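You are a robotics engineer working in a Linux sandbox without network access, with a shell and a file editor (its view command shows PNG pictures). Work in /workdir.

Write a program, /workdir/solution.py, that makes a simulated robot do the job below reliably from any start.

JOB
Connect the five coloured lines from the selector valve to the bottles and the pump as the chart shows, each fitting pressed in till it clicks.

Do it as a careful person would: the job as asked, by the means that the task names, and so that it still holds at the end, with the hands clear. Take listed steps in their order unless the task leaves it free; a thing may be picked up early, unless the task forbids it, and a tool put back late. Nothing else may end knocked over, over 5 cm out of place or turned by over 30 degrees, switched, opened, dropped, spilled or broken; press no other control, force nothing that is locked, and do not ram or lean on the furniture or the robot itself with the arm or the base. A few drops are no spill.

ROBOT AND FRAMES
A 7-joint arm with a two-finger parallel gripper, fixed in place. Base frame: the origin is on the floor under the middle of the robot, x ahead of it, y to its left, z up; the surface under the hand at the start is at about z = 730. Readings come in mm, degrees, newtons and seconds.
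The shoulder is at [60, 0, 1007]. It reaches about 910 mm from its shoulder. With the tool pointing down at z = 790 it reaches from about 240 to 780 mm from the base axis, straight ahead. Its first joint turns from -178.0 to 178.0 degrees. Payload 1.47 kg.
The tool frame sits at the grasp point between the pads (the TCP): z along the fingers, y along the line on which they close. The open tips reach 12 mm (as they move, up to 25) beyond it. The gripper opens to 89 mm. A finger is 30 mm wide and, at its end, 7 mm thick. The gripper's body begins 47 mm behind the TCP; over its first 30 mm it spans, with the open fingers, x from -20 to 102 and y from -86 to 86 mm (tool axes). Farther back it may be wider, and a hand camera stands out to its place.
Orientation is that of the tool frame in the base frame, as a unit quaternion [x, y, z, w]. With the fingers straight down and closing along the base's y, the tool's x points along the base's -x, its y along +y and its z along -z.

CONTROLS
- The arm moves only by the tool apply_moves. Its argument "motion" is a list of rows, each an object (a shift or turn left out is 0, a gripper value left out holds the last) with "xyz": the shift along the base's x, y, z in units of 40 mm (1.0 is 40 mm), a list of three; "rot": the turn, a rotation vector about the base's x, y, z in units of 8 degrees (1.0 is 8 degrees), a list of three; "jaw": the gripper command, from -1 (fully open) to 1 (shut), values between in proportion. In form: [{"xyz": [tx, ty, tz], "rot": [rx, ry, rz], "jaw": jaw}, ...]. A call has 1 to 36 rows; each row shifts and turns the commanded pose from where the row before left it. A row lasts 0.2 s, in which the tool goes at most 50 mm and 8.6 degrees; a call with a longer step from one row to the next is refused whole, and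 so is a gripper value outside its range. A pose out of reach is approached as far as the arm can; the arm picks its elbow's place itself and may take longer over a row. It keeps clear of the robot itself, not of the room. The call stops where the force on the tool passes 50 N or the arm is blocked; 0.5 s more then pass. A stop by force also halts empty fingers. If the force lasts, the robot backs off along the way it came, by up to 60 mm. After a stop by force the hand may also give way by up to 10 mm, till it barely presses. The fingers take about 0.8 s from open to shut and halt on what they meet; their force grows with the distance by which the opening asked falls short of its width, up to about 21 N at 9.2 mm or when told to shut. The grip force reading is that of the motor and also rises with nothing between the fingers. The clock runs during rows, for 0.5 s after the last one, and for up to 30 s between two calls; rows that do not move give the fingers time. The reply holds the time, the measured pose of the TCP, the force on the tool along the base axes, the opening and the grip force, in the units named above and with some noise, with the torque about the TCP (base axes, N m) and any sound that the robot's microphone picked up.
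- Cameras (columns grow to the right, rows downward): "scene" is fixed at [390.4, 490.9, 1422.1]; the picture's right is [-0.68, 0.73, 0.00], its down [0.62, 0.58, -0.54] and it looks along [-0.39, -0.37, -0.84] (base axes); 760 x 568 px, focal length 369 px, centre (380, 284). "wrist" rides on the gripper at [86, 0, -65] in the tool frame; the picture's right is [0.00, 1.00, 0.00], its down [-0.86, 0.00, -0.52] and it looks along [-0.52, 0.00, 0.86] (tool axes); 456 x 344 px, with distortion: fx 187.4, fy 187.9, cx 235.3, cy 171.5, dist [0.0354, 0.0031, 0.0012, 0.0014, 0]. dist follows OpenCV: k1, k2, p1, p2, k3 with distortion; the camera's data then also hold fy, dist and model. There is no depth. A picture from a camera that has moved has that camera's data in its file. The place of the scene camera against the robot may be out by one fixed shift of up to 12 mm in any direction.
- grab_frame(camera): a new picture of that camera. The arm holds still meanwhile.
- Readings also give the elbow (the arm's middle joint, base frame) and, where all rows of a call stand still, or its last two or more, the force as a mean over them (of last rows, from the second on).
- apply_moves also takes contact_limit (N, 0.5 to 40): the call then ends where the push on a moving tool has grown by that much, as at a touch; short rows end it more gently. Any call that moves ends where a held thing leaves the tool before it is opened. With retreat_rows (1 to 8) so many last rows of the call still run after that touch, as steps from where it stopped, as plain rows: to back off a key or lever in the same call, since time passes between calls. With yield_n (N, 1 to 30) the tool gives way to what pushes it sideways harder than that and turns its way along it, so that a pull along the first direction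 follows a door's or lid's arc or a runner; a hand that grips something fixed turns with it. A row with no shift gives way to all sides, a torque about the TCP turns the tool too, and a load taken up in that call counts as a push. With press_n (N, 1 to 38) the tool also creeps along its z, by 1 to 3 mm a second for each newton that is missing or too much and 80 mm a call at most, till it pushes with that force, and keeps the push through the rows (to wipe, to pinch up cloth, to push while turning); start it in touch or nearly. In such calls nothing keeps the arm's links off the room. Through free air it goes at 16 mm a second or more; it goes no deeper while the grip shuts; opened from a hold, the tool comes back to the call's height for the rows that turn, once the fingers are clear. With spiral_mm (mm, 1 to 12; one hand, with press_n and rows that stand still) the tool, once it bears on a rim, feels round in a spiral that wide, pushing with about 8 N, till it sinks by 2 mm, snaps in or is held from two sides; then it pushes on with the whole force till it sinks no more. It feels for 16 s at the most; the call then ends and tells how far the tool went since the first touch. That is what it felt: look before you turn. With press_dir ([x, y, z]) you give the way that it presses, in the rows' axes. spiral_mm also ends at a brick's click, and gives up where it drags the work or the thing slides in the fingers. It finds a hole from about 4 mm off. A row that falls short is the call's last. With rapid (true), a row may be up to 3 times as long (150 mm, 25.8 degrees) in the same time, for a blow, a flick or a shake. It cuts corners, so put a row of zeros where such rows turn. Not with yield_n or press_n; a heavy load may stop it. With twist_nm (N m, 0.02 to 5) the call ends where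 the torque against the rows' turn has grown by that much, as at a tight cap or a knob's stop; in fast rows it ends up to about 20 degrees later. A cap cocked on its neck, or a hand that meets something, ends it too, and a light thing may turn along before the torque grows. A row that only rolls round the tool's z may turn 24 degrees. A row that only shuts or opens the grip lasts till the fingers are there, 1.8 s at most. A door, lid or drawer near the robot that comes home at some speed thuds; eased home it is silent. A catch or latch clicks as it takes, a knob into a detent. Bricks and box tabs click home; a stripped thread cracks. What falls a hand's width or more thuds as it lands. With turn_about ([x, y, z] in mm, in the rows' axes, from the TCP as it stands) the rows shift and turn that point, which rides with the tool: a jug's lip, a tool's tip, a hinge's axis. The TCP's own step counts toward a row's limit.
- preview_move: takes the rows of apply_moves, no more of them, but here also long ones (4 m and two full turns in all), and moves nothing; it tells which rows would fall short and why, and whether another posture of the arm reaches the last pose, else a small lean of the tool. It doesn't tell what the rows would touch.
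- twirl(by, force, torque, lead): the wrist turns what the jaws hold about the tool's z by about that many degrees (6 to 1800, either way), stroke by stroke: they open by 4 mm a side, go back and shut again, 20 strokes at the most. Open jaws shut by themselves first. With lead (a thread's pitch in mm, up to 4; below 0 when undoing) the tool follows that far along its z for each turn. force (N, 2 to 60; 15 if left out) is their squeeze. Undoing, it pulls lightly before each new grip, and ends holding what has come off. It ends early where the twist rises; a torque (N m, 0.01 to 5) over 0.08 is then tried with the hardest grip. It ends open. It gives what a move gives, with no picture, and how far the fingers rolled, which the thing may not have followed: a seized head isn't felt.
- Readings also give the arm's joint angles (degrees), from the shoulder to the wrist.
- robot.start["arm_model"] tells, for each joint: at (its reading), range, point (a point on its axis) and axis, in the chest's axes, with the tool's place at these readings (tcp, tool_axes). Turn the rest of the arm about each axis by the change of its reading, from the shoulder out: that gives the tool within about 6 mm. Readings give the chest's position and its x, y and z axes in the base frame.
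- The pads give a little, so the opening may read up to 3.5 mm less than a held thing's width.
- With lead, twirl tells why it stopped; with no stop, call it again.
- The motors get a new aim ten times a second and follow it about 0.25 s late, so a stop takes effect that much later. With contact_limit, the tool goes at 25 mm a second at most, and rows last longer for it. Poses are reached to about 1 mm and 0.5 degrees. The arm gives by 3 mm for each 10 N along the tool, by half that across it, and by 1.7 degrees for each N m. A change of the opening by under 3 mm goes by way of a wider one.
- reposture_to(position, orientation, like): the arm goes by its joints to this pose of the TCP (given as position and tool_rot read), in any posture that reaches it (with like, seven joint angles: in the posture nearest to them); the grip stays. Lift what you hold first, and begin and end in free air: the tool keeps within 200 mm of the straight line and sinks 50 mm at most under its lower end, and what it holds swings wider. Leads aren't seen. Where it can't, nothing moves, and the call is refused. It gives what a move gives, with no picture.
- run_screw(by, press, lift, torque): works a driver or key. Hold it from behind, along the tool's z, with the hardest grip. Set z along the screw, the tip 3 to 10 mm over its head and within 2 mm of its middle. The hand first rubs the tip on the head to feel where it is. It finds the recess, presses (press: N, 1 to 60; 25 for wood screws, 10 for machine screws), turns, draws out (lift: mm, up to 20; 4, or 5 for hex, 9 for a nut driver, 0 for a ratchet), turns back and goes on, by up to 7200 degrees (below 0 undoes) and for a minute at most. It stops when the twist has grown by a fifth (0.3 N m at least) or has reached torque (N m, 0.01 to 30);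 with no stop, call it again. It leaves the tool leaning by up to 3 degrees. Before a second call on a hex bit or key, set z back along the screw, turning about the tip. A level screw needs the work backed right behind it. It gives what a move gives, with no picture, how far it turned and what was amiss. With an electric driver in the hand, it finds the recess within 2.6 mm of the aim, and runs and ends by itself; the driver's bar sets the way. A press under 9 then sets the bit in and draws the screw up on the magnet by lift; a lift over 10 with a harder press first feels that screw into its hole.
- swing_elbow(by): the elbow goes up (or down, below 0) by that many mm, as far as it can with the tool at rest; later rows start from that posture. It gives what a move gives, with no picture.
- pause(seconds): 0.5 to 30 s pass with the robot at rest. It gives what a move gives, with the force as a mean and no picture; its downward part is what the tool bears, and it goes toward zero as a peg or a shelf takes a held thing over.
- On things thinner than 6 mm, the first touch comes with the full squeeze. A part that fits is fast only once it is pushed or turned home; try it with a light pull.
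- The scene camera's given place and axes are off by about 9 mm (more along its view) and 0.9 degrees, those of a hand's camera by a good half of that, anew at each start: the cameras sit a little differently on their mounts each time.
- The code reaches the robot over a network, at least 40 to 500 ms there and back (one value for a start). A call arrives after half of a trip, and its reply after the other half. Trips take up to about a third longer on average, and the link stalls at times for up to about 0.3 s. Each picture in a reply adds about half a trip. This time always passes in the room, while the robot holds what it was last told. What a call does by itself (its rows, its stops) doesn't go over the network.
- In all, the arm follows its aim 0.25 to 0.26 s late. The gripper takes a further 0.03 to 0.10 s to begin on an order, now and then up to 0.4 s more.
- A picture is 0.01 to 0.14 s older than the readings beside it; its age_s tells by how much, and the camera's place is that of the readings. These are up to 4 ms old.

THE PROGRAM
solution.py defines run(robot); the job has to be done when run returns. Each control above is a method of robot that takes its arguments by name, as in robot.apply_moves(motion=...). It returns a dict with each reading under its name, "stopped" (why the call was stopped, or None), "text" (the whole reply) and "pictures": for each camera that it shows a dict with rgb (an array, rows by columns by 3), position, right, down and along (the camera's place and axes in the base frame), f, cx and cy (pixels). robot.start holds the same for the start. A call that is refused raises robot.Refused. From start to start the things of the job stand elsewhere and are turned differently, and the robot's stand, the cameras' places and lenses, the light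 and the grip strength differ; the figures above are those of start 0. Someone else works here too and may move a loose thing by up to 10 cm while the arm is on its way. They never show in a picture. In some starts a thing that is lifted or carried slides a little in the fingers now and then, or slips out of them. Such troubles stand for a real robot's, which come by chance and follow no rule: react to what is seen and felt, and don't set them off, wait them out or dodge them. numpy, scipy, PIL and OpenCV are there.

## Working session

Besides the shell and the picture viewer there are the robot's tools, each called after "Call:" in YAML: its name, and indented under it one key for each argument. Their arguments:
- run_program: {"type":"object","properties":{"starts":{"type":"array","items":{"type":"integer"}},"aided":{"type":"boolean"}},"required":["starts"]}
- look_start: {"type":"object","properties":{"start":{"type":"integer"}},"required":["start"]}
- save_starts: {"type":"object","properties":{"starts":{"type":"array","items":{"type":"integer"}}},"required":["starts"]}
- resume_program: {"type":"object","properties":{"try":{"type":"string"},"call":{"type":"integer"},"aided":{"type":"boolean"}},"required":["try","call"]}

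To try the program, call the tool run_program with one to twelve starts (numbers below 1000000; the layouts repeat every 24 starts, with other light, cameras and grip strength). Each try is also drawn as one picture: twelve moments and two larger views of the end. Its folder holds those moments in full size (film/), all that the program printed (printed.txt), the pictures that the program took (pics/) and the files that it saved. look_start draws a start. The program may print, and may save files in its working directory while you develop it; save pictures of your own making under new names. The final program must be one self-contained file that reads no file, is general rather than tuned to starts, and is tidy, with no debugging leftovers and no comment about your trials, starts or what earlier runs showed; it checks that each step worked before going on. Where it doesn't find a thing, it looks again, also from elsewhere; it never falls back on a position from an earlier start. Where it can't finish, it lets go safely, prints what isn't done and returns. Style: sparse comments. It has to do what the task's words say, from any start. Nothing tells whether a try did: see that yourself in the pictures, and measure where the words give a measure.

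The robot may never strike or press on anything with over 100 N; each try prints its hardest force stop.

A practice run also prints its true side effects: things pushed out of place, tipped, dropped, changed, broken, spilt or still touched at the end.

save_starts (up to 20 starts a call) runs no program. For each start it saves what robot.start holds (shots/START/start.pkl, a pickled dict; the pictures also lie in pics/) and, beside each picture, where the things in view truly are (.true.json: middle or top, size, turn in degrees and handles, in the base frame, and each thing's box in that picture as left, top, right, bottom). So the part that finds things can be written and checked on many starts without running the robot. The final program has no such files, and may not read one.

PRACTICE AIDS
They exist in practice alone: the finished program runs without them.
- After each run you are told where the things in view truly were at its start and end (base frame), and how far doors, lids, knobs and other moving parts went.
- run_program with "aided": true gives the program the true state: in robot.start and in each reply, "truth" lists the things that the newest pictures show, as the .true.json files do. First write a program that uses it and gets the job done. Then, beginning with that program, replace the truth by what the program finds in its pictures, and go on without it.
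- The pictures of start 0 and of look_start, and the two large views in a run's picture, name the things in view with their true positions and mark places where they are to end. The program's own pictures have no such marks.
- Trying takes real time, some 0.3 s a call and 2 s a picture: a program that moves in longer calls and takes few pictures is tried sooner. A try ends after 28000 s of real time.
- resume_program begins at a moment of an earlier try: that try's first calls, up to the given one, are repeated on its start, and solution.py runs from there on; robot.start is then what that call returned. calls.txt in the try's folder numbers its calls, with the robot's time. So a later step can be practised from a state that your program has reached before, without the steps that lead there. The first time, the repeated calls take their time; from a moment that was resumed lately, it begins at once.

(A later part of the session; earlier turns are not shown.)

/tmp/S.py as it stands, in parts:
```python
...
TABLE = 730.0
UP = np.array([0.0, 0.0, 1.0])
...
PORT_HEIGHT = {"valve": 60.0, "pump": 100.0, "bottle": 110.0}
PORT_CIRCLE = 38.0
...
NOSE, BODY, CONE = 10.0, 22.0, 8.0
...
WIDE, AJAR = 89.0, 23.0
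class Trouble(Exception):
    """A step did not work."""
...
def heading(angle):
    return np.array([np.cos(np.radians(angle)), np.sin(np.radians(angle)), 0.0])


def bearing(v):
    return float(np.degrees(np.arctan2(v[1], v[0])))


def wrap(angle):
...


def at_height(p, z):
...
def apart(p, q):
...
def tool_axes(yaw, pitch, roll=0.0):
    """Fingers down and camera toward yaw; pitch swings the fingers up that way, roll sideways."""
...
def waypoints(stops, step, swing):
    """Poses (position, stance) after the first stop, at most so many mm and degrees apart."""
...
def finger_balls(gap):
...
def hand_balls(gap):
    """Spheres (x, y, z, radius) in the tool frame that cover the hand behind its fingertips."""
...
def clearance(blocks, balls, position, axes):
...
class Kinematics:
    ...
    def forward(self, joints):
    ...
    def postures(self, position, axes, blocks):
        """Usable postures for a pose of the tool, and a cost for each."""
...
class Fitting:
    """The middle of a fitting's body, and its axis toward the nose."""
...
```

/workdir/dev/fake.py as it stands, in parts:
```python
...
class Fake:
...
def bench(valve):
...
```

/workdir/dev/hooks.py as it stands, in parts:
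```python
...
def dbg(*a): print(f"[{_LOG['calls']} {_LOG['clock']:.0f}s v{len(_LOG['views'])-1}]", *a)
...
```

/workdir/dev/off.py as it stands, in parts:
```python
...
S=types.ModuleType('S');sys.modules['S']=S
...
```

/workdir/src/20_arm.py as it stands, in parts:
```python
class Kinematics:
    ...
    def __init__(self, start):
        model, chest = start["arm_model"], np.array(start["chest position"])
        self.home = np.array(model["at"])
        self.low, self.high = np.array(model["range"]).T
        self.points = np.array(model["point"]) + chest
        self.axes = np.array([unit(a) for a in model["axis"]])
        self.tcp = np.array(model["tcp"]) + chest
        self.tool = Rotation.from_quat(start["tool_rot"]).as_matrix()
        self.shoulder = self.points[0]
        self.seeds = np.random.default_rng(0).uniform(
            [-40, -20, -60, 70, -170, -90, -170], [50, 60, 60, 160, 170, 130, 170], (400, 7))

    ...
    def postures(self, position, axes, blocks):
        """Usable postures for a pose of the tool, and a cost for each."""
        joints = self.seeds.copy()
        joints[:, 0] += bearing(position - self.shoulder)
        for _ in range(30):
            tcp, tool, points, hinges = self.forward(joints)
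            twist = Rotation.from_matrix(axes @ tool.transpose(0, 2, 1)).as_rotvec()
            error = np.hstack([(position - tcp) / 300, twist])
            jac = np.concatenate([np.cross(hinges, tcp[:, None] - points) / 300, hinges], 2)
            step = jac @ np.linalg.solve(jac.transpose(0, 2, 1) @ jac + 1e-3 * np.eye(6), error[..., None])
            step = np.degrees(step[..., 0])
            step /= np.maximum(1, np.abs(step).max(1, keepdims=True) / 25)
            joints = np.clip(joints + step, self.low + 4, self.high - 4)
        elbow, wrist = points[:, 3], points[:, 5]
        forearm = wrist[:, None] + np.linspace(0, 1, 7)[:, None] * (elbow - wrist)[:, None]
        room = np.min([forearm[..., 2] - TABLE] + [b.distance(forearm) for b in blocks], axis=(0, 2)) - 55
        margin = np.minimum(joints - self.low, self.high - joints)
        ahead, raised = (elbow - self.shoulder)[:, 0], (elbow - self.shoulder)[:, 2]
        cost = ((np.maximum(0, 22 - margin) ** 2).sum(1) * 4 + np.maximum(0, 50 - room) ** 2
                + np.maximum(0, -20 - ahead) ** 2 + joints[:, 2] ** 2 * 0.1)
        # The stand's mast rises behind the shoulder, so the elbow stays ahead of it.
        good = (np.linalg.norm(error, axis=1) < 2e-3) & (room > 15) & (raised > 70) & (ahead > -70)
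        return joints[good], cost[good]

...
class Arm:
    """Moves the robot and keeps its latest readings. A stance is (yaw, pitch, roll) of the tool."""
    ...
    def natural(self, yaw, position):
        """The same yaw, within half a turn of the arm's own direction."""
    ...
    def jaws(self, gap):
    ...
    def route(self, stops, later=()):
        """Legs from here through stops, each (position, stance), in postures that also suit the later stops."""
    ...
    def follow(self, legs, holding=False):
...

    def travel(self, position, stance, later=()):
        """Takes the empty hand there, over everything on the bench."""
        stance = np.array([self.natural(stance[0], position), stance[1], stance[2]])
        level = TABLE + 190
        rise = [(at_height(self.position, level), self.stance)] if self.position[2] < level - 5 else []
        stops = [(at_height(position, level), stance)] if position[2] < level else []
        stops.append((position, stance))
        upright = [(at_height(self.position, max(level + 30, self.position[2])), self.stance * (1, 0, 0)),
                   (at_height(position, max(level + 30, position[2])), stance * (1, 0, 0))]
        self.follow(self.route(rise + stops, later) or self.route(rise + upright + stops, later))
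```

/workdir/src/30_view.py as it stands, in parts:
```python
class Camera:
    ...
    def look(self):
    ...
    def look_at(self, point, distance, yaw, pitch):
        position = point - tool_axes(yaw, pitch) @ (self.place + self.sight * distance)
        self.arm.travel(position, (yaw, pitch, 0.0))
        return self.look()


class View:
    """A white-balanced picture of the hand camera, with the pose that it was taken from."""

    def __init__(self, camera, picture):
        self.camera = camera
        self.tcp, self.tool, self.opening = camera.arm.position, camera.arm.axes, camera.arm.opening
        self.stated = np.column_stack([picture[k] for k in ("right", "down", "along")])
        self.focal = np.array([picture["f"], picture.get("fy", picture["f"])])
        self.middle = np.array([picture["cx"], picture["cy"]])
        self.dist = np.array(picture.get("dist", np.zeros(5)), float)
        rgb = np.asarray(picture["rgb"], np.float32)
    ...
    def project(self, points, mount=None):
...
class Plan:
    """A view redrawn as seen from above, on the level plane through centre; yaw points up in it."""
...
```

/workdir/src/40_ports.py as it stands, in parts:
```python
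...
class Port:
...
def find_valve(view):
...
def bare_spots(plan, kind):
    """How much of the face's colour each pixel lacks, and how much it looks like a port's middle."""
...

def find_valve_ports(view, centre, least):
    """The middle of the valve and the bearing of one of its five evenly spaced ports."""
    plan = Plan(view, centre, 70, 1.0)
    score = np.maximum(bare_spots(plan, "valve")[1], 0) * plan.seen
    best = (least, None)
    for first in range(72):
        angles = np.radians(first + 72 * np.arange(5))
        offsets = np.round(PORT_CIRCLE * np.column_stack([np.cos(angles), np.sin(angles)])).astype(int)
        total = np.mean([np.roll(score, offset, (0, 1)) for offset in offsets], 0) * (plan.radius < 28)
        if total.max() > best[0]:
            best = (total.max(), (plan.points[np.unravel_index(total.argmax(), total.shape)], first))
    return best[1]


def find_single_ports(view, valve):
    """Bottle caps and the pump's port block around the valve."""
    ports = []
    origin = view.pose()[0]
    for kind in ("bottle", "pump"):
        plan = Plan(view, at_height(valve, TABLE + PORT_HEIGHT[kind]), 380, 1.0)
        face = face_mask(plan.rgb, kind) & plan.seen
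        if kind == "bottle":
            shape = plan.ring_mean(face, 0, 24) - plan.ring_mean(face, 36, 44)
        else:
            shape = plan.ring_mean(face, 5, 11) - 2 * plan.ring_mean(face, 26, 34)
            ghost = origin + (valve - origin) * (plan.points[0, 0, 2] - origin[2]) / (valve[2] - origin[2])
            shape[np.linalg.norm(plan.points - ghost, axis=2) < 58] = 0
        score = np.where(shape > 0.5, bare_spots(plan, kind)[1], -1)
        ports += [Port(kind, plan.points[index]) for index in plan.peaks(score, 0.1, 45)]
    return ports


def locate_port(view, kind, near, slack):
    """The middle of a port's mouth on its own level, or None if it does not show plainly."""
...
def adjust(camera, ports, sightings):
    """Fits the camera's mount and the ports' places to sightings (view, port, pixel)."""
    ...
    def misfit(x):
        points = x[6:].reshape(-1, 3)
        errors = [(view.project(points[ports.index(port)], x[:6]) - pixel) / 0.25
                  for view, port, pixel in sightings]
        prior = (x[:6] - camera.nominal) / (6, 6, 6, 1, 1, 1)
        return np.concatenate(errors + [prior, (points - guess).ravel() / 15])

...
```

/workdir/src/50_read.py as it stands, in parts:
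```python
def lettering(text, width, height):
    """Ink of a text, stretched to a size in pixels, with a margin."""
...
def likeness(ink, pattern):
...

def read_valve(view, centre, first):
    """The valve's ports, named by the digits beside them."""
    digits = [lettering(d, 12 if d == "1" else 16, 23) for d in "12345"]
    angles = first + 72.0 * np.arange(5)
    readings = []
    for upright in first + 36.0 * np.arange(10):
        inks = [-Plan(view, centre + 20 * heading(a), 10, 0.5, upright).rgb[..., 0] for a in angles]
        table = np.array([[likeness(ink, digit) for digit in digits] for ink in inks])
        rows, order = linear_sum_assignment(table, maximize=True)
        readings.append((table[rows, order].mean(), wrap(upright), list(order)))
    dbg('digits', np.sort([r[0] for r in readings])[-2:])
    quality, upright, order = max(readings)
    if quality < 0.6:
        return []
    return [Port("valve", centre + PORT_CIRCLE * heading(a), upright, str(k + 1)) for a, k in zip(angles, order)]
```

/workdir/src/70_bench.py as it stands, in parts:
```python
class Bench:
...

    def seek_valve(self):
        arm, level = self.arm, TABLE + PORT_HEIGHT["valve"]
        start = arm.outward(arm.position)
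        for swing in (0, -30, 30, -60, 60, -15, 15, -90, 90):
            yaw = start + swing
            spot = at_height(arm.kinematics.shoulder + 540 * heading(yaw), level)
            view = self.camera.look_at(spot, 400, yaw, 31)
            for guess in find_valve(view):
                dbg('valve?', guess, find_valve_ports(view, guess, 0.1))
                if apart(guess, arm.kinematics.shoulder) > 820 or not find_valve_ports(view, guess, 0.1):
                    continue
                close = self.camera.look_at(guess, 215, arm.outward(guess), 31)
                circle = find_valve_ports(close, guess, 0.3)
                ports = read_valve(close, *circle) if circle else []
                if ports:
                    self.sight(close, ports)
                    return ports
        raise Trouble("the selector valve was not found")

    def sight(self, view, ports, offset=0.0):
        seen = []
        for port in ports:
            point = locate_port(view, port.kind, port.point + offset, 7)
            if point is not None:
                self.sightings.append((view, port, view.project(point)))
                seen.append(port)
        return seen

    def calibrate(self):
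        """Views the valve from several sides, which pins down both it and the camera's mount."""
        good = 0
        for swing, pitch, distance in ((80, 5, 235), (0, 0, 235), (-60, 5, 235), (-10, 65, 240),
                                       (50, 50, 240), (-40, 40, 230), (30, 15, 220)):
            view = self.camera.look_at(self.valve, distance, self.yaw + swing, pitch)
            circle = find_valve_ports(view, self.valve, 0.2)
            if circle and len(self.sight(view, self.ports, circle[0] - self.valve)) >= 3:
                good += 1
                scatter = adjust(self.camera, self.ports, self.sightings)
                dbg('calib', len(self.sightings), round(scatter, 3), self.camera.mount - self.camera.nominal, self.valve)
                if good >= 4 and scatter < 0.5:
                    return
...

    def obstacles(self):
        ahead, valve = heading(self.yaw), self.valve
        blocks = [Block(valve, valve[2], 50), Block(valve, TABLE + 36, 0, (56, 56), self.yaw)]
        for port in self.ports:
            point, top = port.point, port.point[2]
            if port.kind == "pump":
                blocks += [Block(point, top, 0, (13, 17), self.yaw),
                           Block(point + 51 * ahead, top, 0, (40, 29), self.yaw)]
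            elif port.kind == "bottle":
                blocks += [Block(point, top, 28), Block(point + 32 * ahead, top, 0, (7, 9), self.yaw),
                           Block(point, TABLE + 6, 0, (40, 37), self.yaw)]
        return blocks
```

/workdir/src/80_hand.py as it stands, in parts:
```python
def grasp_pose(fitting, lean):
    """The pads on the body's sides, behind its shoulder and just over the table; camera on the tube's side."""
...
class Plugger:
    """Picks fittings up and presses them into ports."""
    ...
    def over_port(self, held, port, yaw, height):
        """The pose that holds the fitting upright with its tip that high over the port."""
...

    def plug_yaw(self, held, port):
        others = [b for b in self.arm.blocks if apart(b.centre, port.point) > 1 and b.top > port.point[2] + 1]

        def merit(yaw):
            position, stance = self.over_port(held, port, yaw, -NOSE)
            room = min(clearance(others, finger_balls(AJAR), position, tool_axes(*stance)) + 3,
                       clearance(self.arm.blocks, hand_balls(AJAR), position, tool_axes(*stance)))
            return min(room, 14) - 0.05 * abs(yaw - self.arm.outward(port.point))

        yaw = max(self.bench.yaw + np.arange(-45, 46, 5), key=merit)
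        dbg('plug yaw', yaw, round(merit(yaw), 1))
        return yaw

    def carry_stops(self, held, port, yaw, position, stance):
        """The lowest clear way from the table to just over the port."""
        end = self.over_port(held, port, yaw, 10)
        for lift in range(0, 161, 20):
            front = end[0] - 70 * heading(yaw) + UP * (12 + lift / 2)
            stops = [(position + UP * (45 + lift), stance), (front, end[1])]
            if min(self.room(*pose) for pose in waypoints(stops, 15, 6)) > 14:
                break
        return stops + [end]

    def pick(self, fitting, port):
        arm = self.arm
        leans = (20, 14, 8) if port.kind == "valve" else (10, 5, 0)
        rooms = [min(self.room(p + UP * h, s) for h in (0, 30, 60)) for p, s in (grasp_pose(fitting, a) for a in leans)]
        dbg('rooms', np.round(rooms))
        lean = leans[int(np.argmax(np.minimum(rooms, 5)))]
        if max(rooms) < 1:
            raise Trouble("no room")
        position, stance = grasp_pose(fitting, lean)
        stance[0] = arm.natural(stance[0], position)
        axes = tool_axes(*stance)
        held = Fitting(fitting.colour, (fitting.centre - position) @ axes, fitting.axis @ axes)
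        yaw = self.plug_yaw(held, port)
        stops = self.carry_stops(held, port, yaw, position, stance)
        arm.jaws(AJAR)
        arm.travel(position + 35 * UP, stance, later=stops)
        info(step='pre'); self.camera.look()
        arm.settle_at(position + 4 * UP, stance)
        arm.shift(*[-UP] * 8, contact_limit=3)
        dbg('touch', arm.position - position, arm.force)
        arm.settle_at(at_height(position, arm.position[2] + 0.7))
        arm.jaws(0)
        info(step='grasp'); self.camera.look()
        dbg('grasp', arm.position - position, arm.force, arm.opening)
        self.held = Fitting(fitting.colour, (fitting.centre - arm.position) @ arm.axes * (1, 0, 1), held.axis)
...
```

```bash
cd /workdir && python3 - <<'EOF'
s=open('src/20_arm.py').read()
s=s.replace('''        self.low, self.high = np.array(model["range"]).T
''','''        self.low, self.high = np.array(model["range"], float).T
        # With the forearm rolled further, the wrist ends up inside out and loses reach.
        self.low[4], self.high[4] = -125.0, 125.0
''')
s=s.replace("[-40, -20, -60, 70, -170, -90, -170], [50, 60, 60, 160, 170, 130, 170], (400, 7))","[-45, -20, -70, 70, -110, -90, -170], [45, 60, 70, 160, 110, 120, 170], (200, 7))")
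i=s.index('    def travel(self')
s=s[:i]+'''    def bridge(self, start, end):
        """Two stops between which the wrist bends in the arm's own plane, where it can pass through straight."""
        points = [start[0] + (end[0] - start[0]) * share for share in (0.3, 0.75)]
        return [(p, np.array([self.outward(p), stop[1][1], 0.0])) for p, stop in zip(points, (start, end))]

    def travel(self, position, stance, later=()):
        """Takes the empty hand there, over everything on the bench."""
        goal = (position, np.array([self.natural(stance[0], position), stance[1], stance[2]]))
        up, over = [(at_height(p, max(p[2], TABLE + 190)), s) for p, s in ((self.position, self.stance), goal)]
        rise = [up] if up[0][2] > self.position[2] + 5 else []
        sink = [over, goal] if over[0][2] > position[2] else [goal]
        self.follow(self.route(rise + sink, later) or self.route(rise + self.bridge(up, over) + sink, later))


'''
open('src/20_arm.py','w').write(s)

s=open('src/40_ports.py').read()
i=s.index('def find_valve_ports');j=s.index('def find_single_ports')
s=s[:i]+'''def find_valve_ports(view, centre, least):
    """Where the valve's five evenly spaced ports appear on the level of centre; empty if they don't."""
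    plan = Plan(view, centre, 75, 1.0)
    score = np.maximum(bare_spots(plan, "valve")[1], 0) * plan.seen
    best = (least, [])
    for first, radius in itertools.product(range(72), PORT_CIRCLE + np.arange(-5, 6)):
        spokes = np.array([radius * heading(first + 72 * k) for k in range(5)])
        total = np.mean([np.roll(score, s[:2].round().astype(int), (0, 1)) for s in spokes], 0) * (plan.radius < 31)
        if total.max() > best[0]:
            best = (total.max(), list(plan.points[np.unravel_index(total.argmax(), total.shape)] + spokes))
    return best[1]


'''+s[j:]
s=s.replace("(6, 6, 6, 1, 1, 1)","(6, 6, 12, 1, 1, 1)").replace("(points - guess).ravel() / 15","(points - guess).ravel() / 40")
open('src/40_ports.py','w').write(s)

s=open('src/50_read.py').read()
i=s.index('def read_valve')
s=s[:i]+'''def read_valve(view, points):
    """The valve's ports, named by the digits beside them."""
    digits = [lettering(d, 12 if d == "1" else 16, 23) for d in "12345"]
    centre, readings = np.mean(points, 0), []
    scale = apart(points[0], centre) / PORT_CIRCLE
    for upright in bearing(points[0] - centre) + 36.0 * np.arange(10):
        inks = [-Plan(view, centre + 0.53 * (p - centre), 10 * scale, scale / 2, upright).rgb[..., 0] for p in points]
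        table = np.array([[likeness(ink, digit) for digit in digits] for ink in inks])
        rows, order = linear_sum_assignment(table, maximize=True)
        readings.append((table[rows, order].mean(), wrap(upright), list(order)))
    dbg('digits', np.sort([r[0] for r in readings])[-2:])
    quality, upright, order = max(readings)
    return [Port("valve", p, upright, str(k + 1)) for p, k in zip(points, order)] if quality > 0.6 else []


'''
open('src/50_read.py','w').write(s)

s=open('src/70_bench.py').read()
i=s.index('    def seek_valve');j=s.index('    def obstacles')
s=s[:i]+'''    def seek_valve(self):
        arm, level = self.arm, TABLE + PORT_HEIGHT["valve"]
        yaws = arm.outward(arm.position) + np.array([0, -30, 30, -60, -15, 15, 60, -90])
        for view in self.camera.tour((at_height(arm.kinematics.shoulder + 540 * heading(y), level), 400, y, 31)
                                     for y in yaws):
            guesses = [g for g in find_valve(view) if find_valve_ports(view, g, 0.1)]
            dbg('valve?', guesses)
            for guess in guesses:
                for close in self.camera.tour([(guess, 215, arm.outward(guess), 31)]):
                    points = find_valve_ports(close, guess, 0.3)
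                    ports = read_valve(close, points) if points else []
                    if ports:
                        self.sight(close, ports)
                        return ports
        raise Trouble("the selector valve was not found")

    def sight(self, view, ports, offset=0.0):
        seen = []
        for port in ports:
            point = locate_port(view, port.kind, port.point + offset, 8)
            if point is not None:
                self.sightings.append((view, port, view.project(point)))
                seen.append(port)
        return seen

    def calibrate(self):
        """Views the valve from several sides, which pins down both it and the camera's mount."""
        good, outward = 0, self.arm.outward(self.valve)
        sides = ((235, 75, 12), (330, 0, 25), (235, -85, 12), (240, 0, 68), (240, 35, 45), (240, -35, 45), (220, 0, 15))
        for view in self.camera.tour((self.valve, far, outward + swing, pitch) for far, swing, pitch in sides):
            points = find_valve_ports(view, self.valve, 0.2)
            if points and len(self.sight(view, self.ports, np.mean(points, 0) - self.valve)) >= 3:
                good += 1
                scatter = adjust(self.camera, self.ports, self.sightings)
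                dbg('calib', len(self.sightings), round(scatter, 3), self.camera.mount - self.camera.nominal, self.valve, round(apart(self.valve, self.ports[0].point), 2))
                if good >= 4 and scatter < 0.5:
                    return
        raise Trouble("the valve's ports could not be measured")

    def seek_single_ports(self):
        ahead, left = heading(self.yaw), heading(self.yaw + 90)
        spots = ((110, 0), (110, -170), (110, 170), (220, -100), (220, 100))
        for view in self.camera.tour((self.valve - back * ahead + aside * left, 370, self.yaw, 31) for back, aside in spots):
            self.sight(view, self.ports)
            for port in sorted(find_single_ports(view, self.valve), key=lambda p: p.point @ left):
                if min(apart(port.point, p.point) for p in self.ports) < 30:
                    continue
                yaw = self.arm.outward(port.point)
                for close in self.camera.tour([(port.point - 25 * heading(yaw), 175, yaw, 36)]):
                    point = locate_port(close, port.kind, port.point, 12)
                    if point is not None:
                        self.sight(view, [port])
                        port.point = point
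                        self.ports.append(port)
                        self.sight(close, self.ports)
                    else: dbg('false port', port)
            if len(self.ports) >= 10:
                break
        scatter = adjust(self.camera, self.ports, self.sightings)
        dbg('calib', len(self.sightings), round(scatter, 3), self.camera.mount - self.camera.nominal, self.valve, round(apart(self.valve, self.ports[0].point), 2))
        dbg([((p.point - self.valve) @ np.column_stack([ahead, left, UP])).round(1).tolist() for p in self.ports[5:]])

'''+s[j:]
open('src/70_bench.py','w').write(s)

s=open('src/30_view.py').read()
s=s.replace('''        return self.look()

''','''        return self.look()

    def tour(self, aims):
        """Views for those aims of look_at that the arm can reach."""
        for aim in aims:
            try:
                view = self.look_at(*aim)
            except Trouble as e:
                dbg('tour', aim, e)
                continue
            yield view

''',1)
open('src/30_view.py','w').write(s)

s=open('src/80_hand.py').read()
s=s.replace('''            stops = [(position + UP * (45 + lift), stance), (front, end[1])]
''','''            stops = [(position + UP * (45 + lift), stance), (front, end[1])]
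            stops[1:1] = self.arm.bridge(*stops)
''')
open('src/80_hand.py','w').write(s)
EOF
cat > dev/t.py <<'EOF'
from fake import *
import time
rng=np.random.default_rng(0)
S.dbg=lambda *a:None
for valve in ((237,597),(378,597),(190,585),(400,560),(320,470)):
  r=Fake(0);arm=S.Arm(r);b=bench(valve);arm.blocks+=b.obstacles();P=S.Plugger(arm,None,b)
  a,l=S.heading(45),S.heading(135);t=time.time()
  for k in range(14):
    try: arm.travel(S.at_height(b.valve-230*a,940),(45,31,0))
    except S.Trouble: print('no way back',arm.joints);arm=P.arm=S.Arm(Fake(0))
    c=S.at_height(b.valve+rng.uniform(-250,-130)*a+rng.uniform(-200,200)*l,736.4)
    f=S.Fitting('w',c,S.heading(S.bearing(c-b.valve)+rng.uniform(-60,60)));port=b.ports[rng.integers(10)]
    position,stance=S.grasp_pose(f,20);stance[0]=arm.natural(stance[0],position);axes=S.tool_axes(*stance)
    held=S.Fitting('w',(f.centre-position)@axes,f.axis@axes);yaw=P.plug_yaw(held,port)
    stops=P.carry_stops(held,port,yaw,position,stance)
    n=len(r.log)
    try:
        arm.travel(position+35*S.UP,stance,stops);arm.follow(arm.route(stops))
    except S.Trouble as e: print('FAIL',valve,c,stance,round(stance[0]-arm.outward(c)),port.name,yaw,len(r.log)-n)
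  print(valve,time.time()-t,np.min(r.log,0).round(),np.max(r.log,0).round())
EOF
python3 dev/t.py
```

```text
FAIL (237, 597) [ 12.49 605.98 736.4 ] [ 10.51 -20.     0.  ] -84 1 75.0 0
FAIL (237, 597) [109.78 494.46 736.4 ] [ 91.08 -20.     0.  ] 7 3 50.0 0
FAIL (237, 597) [-40.63 521.54 736.4 ] [-40.77 -20.     0.  ] -142 DMF 80.0 0
FAIL (237, 597) [213.88 390.4  736.4 ] [127.19 -20.     0.  ] 59 1 75.0 0
FAIL (237, 597) [107.52 423.79 736.4 ] [ -3.38 -20.     0.  ] -87 PUMP 65.0 0
FAIL (237, 597) [ 22.51 479.03 736.4 ] [ 46.47 -20.     0.  ] -48 3 50.0 0
FAIL (237, 597) [-47.85 593.41 736.4 ] [ 58.42 -20.     0.  ] -42 BUFFER 50.0 0
FAIL (237, 597) [ 75.84 520.95 736.4 ] [ 47.88 -20.     0.  ] -40 WASTE 50.0 0
FAIL (237, 597) [  9.04 494.33 736.4 ] [ 27.29 -20.     0.  ] -69 4 30.0 0
FAIL (237, 597) [ 90.55 442.54 736.4 ] [ 93.26 -20.     0.  ] 7 1 75.0 0
FAIL (237, 597) [ 70.35 470.81 736.4 ] [ 15.76 -20.     0.  ] -73 WATER 85.0 0
FAIL (237, 597) [156.5  424.81 736.4 ] [ 51.94 -20.     0.  ] -25 4 30.0 0
FAIL (237, 597) [ 44.66 474.34 736.4 ] [-17.39 -20.     0.  ] -109 DMF 80.0 0
(237, 597) 17.68092441558838 [ 39. -21.  -4. 108. -34. -80. -78.] [ 89.  43.  84. 158. 110.  75.  76.]
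FAIL (378, 597) [155.62 542.25 736.4 ] [-18.49 -20.     0.  ] -98 WASTE 40.0 0
FAIL (378, 597) [320.82 369.28 736.4 ] [ 26.8 -20.    0. ] -28 1 65.0 0
FAIL (378, 597) [307.4  412.53 736.4 ] [ 89.7 -20.    0. ] 31 DMF 70.0 0
FAIL (378, 597) [319.32 462.01 736.4 ] [ 19.16 -20.     0.  ] -42 2 65.0 0
FAIL (378, 597) [133.79 594.42 736.4 ] [ -6.55 -20.     0.  ] -89 5 60.0 0
FAIL (378, 597) [264.79 441.49 736.4 ] [ 68.37 -20.     0.  ] 3 WATER 75.0 0
FAIL (378, 597) [158.68 631.64 736.4 ] [-13.77 -20.     0.  ] -95 DMF 70.0 0
FAIL (378, 597) [235.14 470.72 736.4 ] [ 75.77 -20.     0.  ] 6 WASTE 40.0 0
FAIL (378, 597) [170.09 521.73 736.4 ] [ 45.24 -20.     0.  ] -33 WATER 75.0 0
FAIL (378, 597) [146.2  494.75 736.4 ] [ 75.09 -20.     0.  ] -5 WATER 75.0 0
FAIL (378, 597) [420.62 365.09 736.4 ] [144.05 -20.     0.  ] 99 1 65.0 0
FAIL (378, 597) [381.79 402.1  736.4 ] [147.83 -20.     0.  ] 96 WATER 75.0 0
(378, 597) 16.2631778717041 [ -4. -20. -10.  88. -30. -80. -86.] [ 82.  44.  89. 164. 107.  76.  83.]
FAIL (190, 585) [-38.53 596.06 736.4 ] [-30.83 -20.     0.  ] -130 3 50.0 0
FAIL (190, 585) [ 75.15 437.76 736.4 ] [103.77 -20.     0.  ] 16 BUFFER 50.0 0
FAIL (190, 585) [ 42.99 502.69 736.4 ] [-27.35 -20.     0.  ] -119 1 80.0 0
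FAIL (190, 585) [211.15 332.35 736.4 ] [125.74 -20.     0.  ] 60 2 80.0 0
FAIL (190, 585) [214.79 364.33 736.4 ] [137.37 -20.     0.  ] 70 PUMP 70.0 0
FAIL (190, 585) [ 62.92 369.85 736.4 ] [ 51.07 -20.     0.  ] -38 DMF 85.0 0
FAIL (190, 585) [129.13 387.73 736.4 ] [ 41.85 -20.     0.  ] -38 WATER 90.0 0
FAIL (190, 585) [166.12 406.05 736.4 ] [ 37.35 -20.     0.  ] -38 WASTE 55.0 0
FAIL (190, 585) [ 47.66 473.26 736.4 ] [ 75.3 -20.    0. ] -16 3 50.0 0
FAIL (190, 585) [120.62 395.94 736.4 ] [ 59.4 -20.    0. ] -22 5 60.0 0
FAIL (190, 585) [-63.46 591.23 736.4 ] [-17.08 -20.     0.  ] -119 DMF 85.0 0
FAIL (190, 585) [ 33.55 481.68 736.4 ] [ 75.24 -20.     0.  ] -18 WATER 90.0 0
FAIL (190, 585) [-68.24 558.67 736.4 ] [-49.01 -20.     0.  ] -152 2 80.0 0
(190, 585) 18.0921893119812 [ 50. -23.  -3.  77. -33. -80. -77.] [ 92.  54.  79. 148. 114.  81.  83.]
FAIL (400, 560) [373.38 295.02 736.4 ] [102.58 -20.     0.  ] 59 1 60.0 0
FAIL (400, 560) [189.14 463.78 736.4 ] [ 77.78 -20.     0.  ] 3 WASTE 35.0 0
FAIL (400, 560) [421.2 332.  736.4] [ 81.01 -20.     0.  ] 38 2 60.0 0
FAIL (400, 560) [262.84 416.54 736.4 ] [103.46 -20.     0.  ] 39 BUFFER 40.0 0
FAIL (400, 560) [314.53 344.33 736.4 ] [111.96 -20.     0.  ] 58 WASTE 35.0 0
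FAIL (400, 560) [294.98 461.03 736.4 ] [ 24.61 -20.     0.  ] -38 PUMP 50.0 0
FAIL (400, 560) [339.77 320.29 736.4 ] [121.51 -20.     0.  ] 73 WATER 75.0 0
FAIL (400, 560) [244.67 499.64 736.4 ] [ 76.25 -20.     0.  ] 7 PUMP 50.0 0
FAIL (400, 560) [184.69 548.74 736.4 ] [-27.35 -20.     0.  ] -105 WATER 75.0 0
FAIL (400, 560) [187.11 443.31 736.4 ] [ 54.48 -20.     0.  ] -20 DMF 70.0 0
FAIL (400, 560) [140.75 532.83 736.4 ] [ 13.35 -20.     0.  ] -68 2 60.0 0
FAIL (400, 560) [358.81 345.78 736.4 ] [ 82.24 -20.     0.  ] 33 WASTE 35.0 0
FAIL (400, 560) [ 94.46 527.08 736.4 ] [ 14.72 -20.     0.  ] -72 PUMP 50.0 0
(400, 560) 16.210660934448242 [  2. -22.  -7.  87. -28. -71. -83.] [ 82.  47. 101. 152.  99.  81.  47.]
FAIL (320, 470) [ 66.65 370.88 736.4 ] [ 78.76 -20.     0.  ] -10 PUMP 50.0 0
FAIL (320, 470) [258.74 231.96 736.4 ] [ 96.27 -20.     0.  ] 47 PUMP 50.0 0
FAIL (320, 470) [149.36 299.35 736.4 ] [ 74.29 -20.     0.  ] 1 WATER 80.0 0
FAIL (320, 470) [189.92 276.6  736.4 ] [  3.62 -20.     0.  ] -61 WASTE 30.0 0
FAIL (320, 470) [180.34 271.   736.4 ] [ 99.76 -20.     0.  ] 34 WASTE 30.0 0
FAIL (320, 470) [ 66.59 450.01 736.4 ] [ 36.42 -20.     0.  ] -53 WATER 80.0 0
FAIL (320, 470) [274.65 183.42 736.4 ] [ 29.45 -20.     0.  ] -11 WATER 80.0 0
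FAIL (320, 470) [179.03 404.87 736.4 ] [ 24.39 -20.     0.  ] -49 1 65.0 0
FAIL (320, 470) [251.86 298.92 736.4 ] [ 93.59 -20.     0.  ] 36 2 65.0 0
FAIL (320, 470) [180.17 334.4  736.4 ] [ 78.88 -20.     0.  ] 9 3 50.0 0
FAIL (320, 470) [277.97 256.7  736.4 ] [115.83 -20.     0.  ] 66 1 65.0 0
FAIL (320, 470) [ 46.48 472.93 736.4 ] [-38.66 -20.     0.  ] -130 3 50.0 0
FAIL (320, 470) [216.48 355.88 736.4 ] [ 85.41 -20.     0.  ] 19 WATER 80.0 0
(320, 470) 14.995230913162231 [ -6. -48. -12. 116. -34. -81. -80.] [ 88.  45. 122. 169. 107.  75.  59.]
```

```bash
cd /workdir && cat > dev/t2.py <<'EOF'
from fake import *
r=Fake(0);arm=S.Arm(r);b=bench((237,597));arm.blocks+=b.obstacles()
K=arm.kinematics
for z in (810,850,890,930):
  for rad in (500,600):
    print('z',z,'rad',rad)
    for pitch in range(10,81,10):
        p=S.at_height(K.shoulder+rad*S.heading(75),z)
        q,c=K.postures(p,S.tool_axes(75,pitch),arm.blocks)
        if len(q):
            i=c.argmin();print('  ',pitch,len(q),q[i].round(),c[i].round(),K.forward(q[i:i+1])[2][0,5].round(), np.abs(q[:,4]).min().round())
        else: print('  ',pitch,'none')
EOF
python3 dev/t2.py | head -40
```

```text
z 810 rad 500
   10 149 [ 75.  14.  -0. 131.   0.  25.  -0.] 0.0 [ 159.  369. 1040.] 0.0
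   20 154 [ 76.  13.  -1. 139.   1.   8.  -1.] 0.0 [ 148.  333. 1016.] 1.0
   30 151 [ 75.  13.   0. 146.   1. -10.  -1.] 0.0 [139. 300. 986.] 1.0
   40 99 [ 77.  18.  -2. 151.  -1. -29.   1.] 0.0 [135. 273. 950.] 1.0
   50 92 [ 74.  25.   2. 153.   1. -48.  -1.] 0.0 [127. 253. 910.] 1.0
   60 87 [ 74.  35.   1. 152.   0. -67.  -1.] 0.0 [123. 240. 868.] 0.0
   70 80 [ 43.  53.  32. 148.  -1. -83. -27.] 537.0 [ 90. 245. 831.] 0.0
   80 none
z 810 rad 600
   10 152 [ 76.  30.  -1. 107.   1.  33.  -0.] 0.0 [ 184.  466. 1040.] 1.0
   20 157 [ 75.  27.   0. 117.  -0.  16.   0.] 0.0 [ 175.  429. 1016.] 0.0
   30 156 [ 75.  26.  -0. 125.   0.  -1.  -0.] 0.0 [166. 397. 986.] 0.0
   40 125 [ 75.  28.  -0. 130.  -1. -18.   1.] 0.0 [160. 370. 950.] 1.0
   50 93 [ 74.  33.   1. 133.   0. -36.  -1.] 0.0 [153. 350. 910.] 0.0
   60 88 [ 76.  40.  -1. 133.  -0. -53.   1.] 0.0 [151. 336. 868.] 0.0
   70 84 [ 50.  53.  28. 130.   1. -68. -24.] 116.0 [120. 340. 829.] 0.0
   80 none
z 850 rad 500
   10 141 [ 75.   9.   0. 130.  -0.  31.   0.] 0.0 [ 159.  369. 1080.] 0.0
   20 144 [ 75.   6.   0. 139.  -0.  15.   0.] 0.0 [ 149.  332. 1056.] 0.0
   30 152 [ 75.   6.   0. 146.   0.  -2.  -0.] 0.0 [ 140.  300. 1026.] 0.0
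   40 103 [ 75.   9.  -0. 152.  -0. -21.   0.] 0.0 [134. 273. 990.] 0.0
   50 99 [ 73.  16.   2. 155.   1. -40.  -1.] 1.0 [127. 253. 950.] 1.0
   60 90 [ 75.  25.   0. 155.   0. -60.  -0.] 0.0 [124. 240. 908.] 0.0
   70 84 [ 75.  36.  -0. 152.  -0. -78.   0.] 113.0 [123. 234. 863.] 0.0
   80 7 [ 25.  68.  50. 148. -11. -90. -50.] 1359.0 [ 68. 255. 844.] 9.0
z 850 rad 600
   10 155 [ 75.  26.  -0. 106.   0.  39.  -0.] 0.0 [ 185.  466. 1080.] 0.0
   20 155 [ 75.  22.  -0. 116.   0.  22.  -0.] 0.0 [ 175.  429. 1056.] 0.0
   30 155 [ 75.  21.  -0. 125.   0.   5.  -0.] 0.0 [ 166.  397. 1026.] 0.0
   40 156 [ 85.  25.  -0. 114. 103.  -6. -95.] 0.0 [ 103.  451. 1044.] 1.0
   50 99 [ 75.  26.  -0. 135.  -0. -31.   0.] 0.0 [154. 350. 950.] 0.0
   60 90 [ 75.  32.   0. 136.   0. -48.  -0.] 0.0 [150. 336. 908.] 0.0
   70 84 [ 75.  41.  -0. 134.  -0. -64.   0.] 0.0 [149. 330. 863.] 0.0
   80 84 [ 43.  58.  36. 129.  -4. -77. -30.] 255.0 [113. 344. 828.] 0.0
z 890 rad 500
   10 137 [ 75.   5.  -0. 128.   0.  37.  -0.] 0.0 [ 159.  369. 1120.] 0.0
   20 125 [ 75.   1.   0. 137.   0.  22.  -0.] 0.0 [ 149.  332. 1096.] 0.0
   30 145 [ 75.  -1.  -0. 145.   0.   5.  -0.] 0.0 [ 140.  300. 1066.] 0.0
```

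```bash
cd /workdir && cat > dev/t2.py <<'EOF'
from fake import *
r=Fake(0);arm=S.Arm(r);b=bench((237,597));arm.blocks+=b.obstacles()
arm.travel(np.array([130.,470,950]),(45,31,0));print(arm.joints)
P=S.Plugger(arm,None,b)
f=S.Fitting('w',np.array([109.78,494.46,736.4]),S.heading(-89));port=b.ports[2]
position,stance=S.grasp_pose(f,20);axes=S.tool_axes(*stance)
held=S.Fitting('w',(f.centre-position)@axes,f.axis@axes);print(held)
stops=P.carry_stops(held,port,50,position,stance);print(stops)
W=S.waypoints([(arm.position,arm.stance),(S.at_height(position,920),stance),(position+35*S.UP,stance)]+stops,90,22)
for n,(p,s) in enumerate(W):
    q,c=arm.kinematics.postures(p,S.tool_axes(*s),arm.blocks)
    ch=arm.kinematics.plan(arm.joints,[(p,S.tool_axes(*s)) for p,s in W[:n+1]],arm.blocks)
    print(p,s,len(q),q[c.argmin()].round(),ch[-1].round() if ch else None)
EOF
python3 dev/t2.py | head -40
```

```text
[ 75.2  -10.41  11.42 139.49 -35.9   31.9   69.57]
Fitting(colour='w', centre=array([-4.6 , -0.  , 25.89]), axis=array([-0.94, -0.  ,  0.34]))
[(array([109.55, 507.63, 824.15]), array([ 91., -20.,   0.])), (array([137.96, 521.19, 833.76]), array([ 81.49, -20.  ,   0.  ])), (array([180.58, 541.52, 848.17]), array([77.45, 70.  ,  0.  ])), (array([204.25, 552.82, 856.18]), array([50., 70.,  0.])), (array([249.25, 606.44, 834.18]), array([50., 70.,  0.]))]
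[124.89 479.41 942.5 ] [56.5  18.25  0.  ] 108 [ 85.  -6.   0. 133. -14.  37.  38.] [ 77.  -6.   8. 133. -13.  37.  38.]
[119.78 488.82 935.  ] [68.   5.5  0. ] 128 [ 83.   3.   0. 121.  -2.  51.  17.] [ 75.   3.   9. 121.  -2.  51.  17.]
[114.66 498.23 927.5 ] [79.5  -7.25  0.  ] 113 [ 84.  14.  -0. 105.   1.  68.   4.] [ 76.  14.   9. 105.  -2.  68.   5.]
[109.55 507.63 920.  ] [ 91. -20.   0.] 109 [85. 27. -0. 87. -2. 86. -5.] [78. 27.  9. 87. -5. 86. -3.]
[109.55 507.63 857.08] [ 91. -20.   0.] 105 [85. 30.  0. 93. -2. 77. -5.] [80. 30.  6. 93. -5. 77. -3.]
[109.55 507.63 794.15] [ 91. -20.   0.] 107 [85. 35.  0. 95. -2. 69. -5.] [80. 35.  6. 95. -6. 69. -2.]
[109.55 507.63 824.15] [ 91. -20.   0.] 107 [85. 33. -0. 94. -2. 73. -5.] [80. 33.  6. 94. -5. 73. -3.]
[137.96 521.19 833.76] [ 81.49 -20.     0.  ] 112 [82. 35. -0. 88.  0. 76. -0.] [80. 35.  2. 88. -1. 76.  1.]
[146.48 525.26 836.64] [80.68 -2.    0.  ] 150 [ 81.  22.   0. 110.   0.  50.  -0.] [ 79.  22.   2. 110.  -1.  50.   1.]
[155.01 529.32 839.52] [79.87 16.    0.  ] 152 [ 80.  15.  -0. 127.   0.  22.  -0.] [ 78.  15.   1. 127.  -1.  22.   0.]
[163.53 533.39 842.41] [79.07 34.    0.  ] 155 [ 70.  15.   0. 134. -57.  -6.  49.] [ 79.  14.   0. 140.  -0.  -8.   0.]
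[172.05 537.46 845.29] [78.26 52.    0.  ] 96 [ 77.  23.   1. 145.   0. -40.  -1.] [ 77.  23.   1. 145.   0. -40.  -1.]
[180.58 541.52 848.17] [77.45 70.    0.  ] 80 [ 78.  38.  -1. 142.  -0. -71.   0.] [ 78.  38.  -1. 142.  -0. -71.   0.]
[192.41 547.17 852.17] [63.72 70.    0.  ] 74 [ 87.  39.  -0. 139.  24. -67.  -1.] [ 83.  39.   4. 139.  24. -68.  -4.]
[204.25 552.82 856.18] [50. 70.  0.] 54 [ 95.  41.  -0. 130.  47. -63.  -7.] [ 84.  42.  11. 129.  47. -68. -13.]
[249.25 606.44 834.18] [50. 70.  0.] 58 [ 86.  49.   2. 116.  43. -60. -12.] [ 82.  50.   7. 115.  42. -61. -15.]
```

```bash
cd /workdir && python3 - <<'EOF'
s=open('src/20_arm.py').read()
s=s.replace('''        # With the forearm rolled further, the wrist ends up inside out and loses reach.
        self.low[4], self.high[4] = -125.0, 125.0
''','')
s=s.replace("[-45, -20, -70, 70, -110, -90, -170], [45, 60, 70, 160, 110, 120, 170], (200, 7))","[-45, -20, -70, 70, -150, -90, -170], [45, 60, 70, 160, 150, 120, 170], (300, 7))")
s=s.replace('''        return joints[good], cost[good]''','''        inside_out = (joints[:, 5] < 0) & (np.abs(joints[:, 4]) > 70)
        return joints[good & ~inside_out], cost[good & ~inside_out]''')
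i=s.index('    def travel(self')
s=s[:i]+'''    def way_to(self, position, stance, later=()):
        """Legs that take the empty hand there, over everything on the bench."""
        goal = (position, np.array([self.natural(stance[0], position), stance[1], stance[2]]))
        up, over = [(at_height(p, max(p[2], TABLE + 190)), s) for p, s in ((self.position, self.stance), goal)]
        rise = [up] if up[0][2] > self.position[2] + 5 else []
        sink = [over, goal] if over[0][2] > position[2] else [goal]
        return self.route(rise + sink, later) or self.route(rise + self.bridge(up, over) + sink, later)

    def travel(self, position, stance):
        self.follow(self.way_to(position, stance))


'''
open('src/20_arm.py','w').write(s)
s=open('src/80_hand.py').read()
i=s.index('    def plug_yaw');j=s.index('    def pick')
s=s[:i]+'''    def plug_yaws(self, held, port):
        """Directions from which the hand can get at the port, best first."""
        others = [b for b in self.arm.blocks if b.top > port.point[2] + 2]

        def room(yaw):
            position, stance = self.over_port(held, port, yaw, -NOSE)
            return min(clearance(others, finger_balls(AJAR), position, tool_axes(*stance)) + 3,
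                       clearance(self.arm.blocks, hand_balls(AJAR), position, tool_axes(*stance)))

        yaws = [y for y in self.bench.yaw + np.arange(-42, 43, 7) if room(y) > 3]
        return sorted(yaws, key=lambda y: 0.1 * abs(y - self.bench.yaw) - min(room(y), 12))

    def carries(self, held, port, position, stance):
        """Low, clear ways from a grasp to just over the port, as lists of stops."""
        for yaw, bridged in itertools.product(self.plug_yaws(held, port)[:5], (False, True)):
            end = self.over_port(held, port, yaw, 10)
            for lift in range(0, 161, 20):
                stops = [(position + UP * (45 + lift), stance),
                         (end[0] - 70 * heading(yaw) + UP * (12 + lift / 2), end[1])]
                if bridged:
                    stops[1:1] = self.arm.bridge(*stops)
                if min(self.room(*pose) for pose in waypoints(stops, 15, 6)) > 14:
                    yield stops + [end]
                    break

    def approach(self, held, port, position, stance):
        for stops in self.carries(held, port, position, stance):
            legs = self.arm.way_to(position + 35 * UP, stance, stops)
            if legs:
                return legs, stops
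        raise Trouble("the arm has no way from the fitting to its port")

'''+s[j:]
s=s.replace('''        yaw = self.plug_yaw(held, port)
        stops = self.carry_stops(held, port, yaw, position, stance)
        arm.jaws(AJAR)
        arm.travel(position + 35 * UP, stance, later=stops)
''','''        legs, stops = self.approach(held, port, position, stance)
        yaw = stops[-1][1][0]
        dbg('yaw', yaw, 'stops', len(stops), 'lift', stops[0][0][2] - position[2])
        arm.jaws(AJAR)
        arm.follow(legs)
''')
open('src/80_hand.py','w').write(s)
EOF
cat > dev/t.py <<'EOF'
from fake import *
import time
rng=np.random.default_rng(0)
S.dbg=lambda *a:None
for valve in ((237,597),(378,597),(190,585),(400,560),(320,470)):
  r=Fake(0);arm=S.Arm(r);b=bench(valve);arm.blocks+=b.obstacles();P=S.Plugger(arm,None,b)
  a,l=S.heading(45),S.heading(135);t=time.time()
  for k in range(10):
    try: arm.travel(S.at_height(b.valve-230*a,940),(45,31,0))
    except S.Trouble: print('no way back',arm.joints);arm=P.arm=S.Arm(Fake(0))
    c=S.at_height(b.valve+rng.uniform(-250,-130)*a+rng.uniform(-200,200)*l,736.4)
    f=S.Fitting('w',c,S.heading(S.bearing(c-b.valve)+rng.uniform(-60,60)));port=b.ports[k]
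    position,stance=S.grasp_pose(f,20 if k<5 else 10);stance[0]=arm.natural(stance[0],position);axes=S.tool_axes(*stance)
    held=S.Fitting('w',(f.centre-position)@axes,f.axis@axes)
    n=len(r.log)
    try:
        legs,stops=P.approach(held,port,position,stance);arm.follow(legs);arm.follow(arm.route(stops))
        print(port.name,P.plug_yaws(held,port)[0],stops[-1][1][0],len(stops),round(stops[0][0][2]-position[2]),arm.joints.round(),len(r.log)-n)
    except S.Trouble as e: print('FAIL',valve,c,stance,round(stance[0]-arm.outward(c)),port.name,P.plug_yaws(held,port),len(r.log)-n)
  print(valve,time.time()-t,np.min(r.log,0).round(),np.max(r.log,0).round())
EOF
python3 dev/t.py
```

```text
1 45.0 45.0 3 45 [  77.   26.   14.  127. -124.   57.  152.] 12
2 45.0 45.0 3 45 [  67.   33.   22.  118. -127.   57.  146.] 12
3 45.0 45.0 3 45 [  62.   32.   21.  119. -132.   54.  148.] 12
4 31.0 31.0 3 45 [  86.   29.   -0.  120. -111.   55.  150.] 16
5 45.0 45.0 3 45 [ 80.  47.  16. 125.  50. -73. -15.] 15
PUMP 45.0 45.0 3 45 [  58.   13.   20.  148. -144.   66.  164.] 12
BUFFER 38.0 38.0 3 45 [  53.   12.   13.  147. -148.   62.  166.] 12
WASTE 45.0 31.0 3 45 [  75.   -3.   -8.  166. -142.   67.  169.] 11
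DMF 45.0 45.0 3 45 [ 91.  63.  18.  84.  58. -74. -38.] 14
WATER 45.0 45.0 3 45 [  88.   47.   18.   91. -117.   69.  135.] 11
(237, 597) 21.064823627471924 [  36.  -25.  -21.   84. -148.  -82.  -78.] [114.  63.  42. 177.  62.  84. 169.]
1 45.0 45.0 3 65 [  31.   37.   43.  123. -146.   56.  142.] 12
2 45.0 45.0 3 45 [  43.   39.   30.  112. -144.   49.  143.] 12
3 45.0 45.0 3 45 [ 94.  56. -28. 110.  29. -44.  13.] 12
4 31.0 31.0 3 45 [  51.   35.   19.  113. -130.   53.  146.] 12
5 45.0 45.0 3 45 [ 94.  49. -23. 126.  28. -55.  13.] 12
PUMP 45.0 45.0 3 45 [ 43.  47.  18. 131.  13. -80. -14.] 13
BUFFER 38.0 38.0 3 45 [ 84.  54. -39. 129.  13. -67.  29.] 11
WASTE 45.0 31.0 3 45 [ 151.  -26. -113.  149. -171.   63.  153.] 15
DMF 45.0 45.0 3 45 [ 92.  58.  -6.  94.  52. -57. -19.] 12
WATER 45.0 45.0 3 45 [  71.   46.   20.   94. -129.   60.  138.] 12
(378, 597) 25.022754192352295 [   5.  -38. -113.   59. -171.  -89.  -81.] [151.  58.  52. 163.  54.  95. 160.]
1 45.0 45.0 3 45 [  90.   25.    7.  129. -117.   58.  153.] 12
2 45.0 45.0 3 45 [  57.   36.   39.  122. -126.   68.  142.] 13
3 45.0 45.0 3 45 [  77.   29.   11.  122. -125.   54.  151.] 13
4 31.0 31.0 3 45 [  82.   28.   11.  124. -108.   63.  149.] 12
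5 45.0 45.0 3 45 [  81.   21.   13.  135. -123.   58.  156.] 13
PUMP 45.0 45.0 3 45 [  11.   33.   72.  155. -146.   87.  146.] 12
FAIL (190, 585) [105.04 477.44 736.4 ] [ 82.62 -10.     0.  ] -2 BUFFER [np.float64(38.0), np.float64(31.0), np.float64(24.0), np.float64(45.0), np.float64(17.0), np.float64(10.0), np.float64(52.0), np.float64(3.0)] 0
FAIL (190, 585) [ 47.14 458.72 736.4 ] [ 75.77 -10.     0.  ] -16 WASTE [np.float64(45.0), np.float64(52.0), np.float64(38.0), np.float64(59.0), np.float64(31.0), np.float64(24.0), np.float64(66.0), np.float64(73.0), np.float64(17.0), np.float64(10.0), np.float64(80.0), np.float64(3.0), np.float64(87.0)] 0
FAIL (190, 585) [-17.91 509.73 736.4 ] [ 45.24 -10.     0.  ] -53 DMF [np.float64(45.0), np.float64(52.0), np.float64(38.0), np.float64(59.0), np.float64(31.0), np.float64(24.0), np.float64(66.0), np.float64(17.0), np.float64(73.0), np.float64(80.0), np.float64(10.0), np.float64(87.0), np.float64(3.0)] 0
FAIL (190, 585) [201.22 378.4  736.4 ] [120.59 -10.     0.  ] 51 WATER [np.float64(45.0), np.float64(52.0), np.float64(38.0), np.float64(59.0), np.float64(31.0), np.float64(24.0), np.float64(66.0), np.float64(73.0), np.float64(17.0), np.float64(80.0), np.float64(10.0), np.float64(3.0), np.float64(87.0)] 0
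(190, 585) 54.75434899330139 [ -13.  -23.  -11.   95. -146.   16.  -77.] [116.  81. 116. 164.  17. 113. 156.]
1 45.0 45.0 3 45 [  44.   27.   24.  127. -149.   49.  155.] 17
2 45.0 45.0 3 65 [ 94.  52. -24. 118.  30. -50.  11.] 12
3 45.0 45.0 3 45 [ 91.  54. -29. 117.  21. -49.  19.] 12
4 31.0 31.0 3 45 [  36.   34.   30.  119. -137.   55.  145.] 12
5 45.0 45.0 3 45 [  28.   28.   35.  130. -156.   50.  154.] 15
PUMP 45.0 45.0 3 45 [ 29.  48.  26. 135.   5. -82. -19.] 13
BUFFER 38.0 38.0 3 45 [ 81.  56. -44. 131.   7. -71.  35.] 11
FAIL (400, 560) [163.63 447.63 736.4 ] [-32.66 -10.     0.  ] -110 WASTE [np.float64(45.0), np.float64(52.0), np.float64(38.0), np.float64(59.0), np.float64(31.0), np.float64(24.0), np.float64(66.0), np.float64(17.0), np.float64(73.0), np.float64(10.0), np.float64(80.0), np.float64(3.0), np.float64(87.0)] 0
DMF 45.0 45.0 3 45 [ 84.  54.   1. 104.  44. -64. -16.] 12
WATER 45.0 45.0 3 45 [  82.   39.    3.  102. -128.   53.  148.] 15
(400, 560) 24.072316884994507 [ -12.  -25.  -71.   47. -156.  -91.  -81.] [136.  56.  68. 157.  47. 100. 159.]
1 45.0 45.0 3 45 [ 93.  40.  -9. 148.  37. -73.  10.] 14
2 45.0 45.0 3 65 [  82.   17.   -8.  140. -144.   49.  167.] 12
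3 45.0 45.0 3 65 [ 97.  45. -24. 140.  26. -64.  17.] 12
4 31.0 31.0 3 45 [  75.   16.   -4.  142. -132.   53.  163.] 12
5 45.0 45.0 3 45 [  58.    9.   11.  153. -152.   54.  169.] 12
PUMP 45.0 38.0 3 45 [ 148.  -30.  -99.  164. -166.   75.  148.] 12
BUFFER 38.0 31.0 3 45 [ 83.  46. -34. 153.  19. -83.  28.] 12
no way back [ 82.55  46.39 -34.21 152.96  19.37 -83.4   27.65]
FAIL (320, 470) [ 95.11 442.13 736.4 ] [-35.48 -10.     0.  ] -121 WASTE [np.float64(45.0), np.float64(38.0), np.float64(52.0), np.float64(31.0), np.float64(59.0), np.float64(24.0), np.float64(66.0), np.float64(17.0), np.float64(73.0), np.float64(10.0), np.float64(80.0), np.float64(3.0), np.float64(87.0)] 0
DMF 45.0 45.0 3 45 [  76.   19.   11.  136. -132.   64.  159.] 0
WATER 45.0 45.0 3 45 [ 92.  52.  11. 108.  57. -76. -22.] 0
(320, 470) 28.07056951522827 [  58.  -63. -103.  116. -166.  -91.  -79.] [164.  46.  11. 177.  46.  77. 169.]
```

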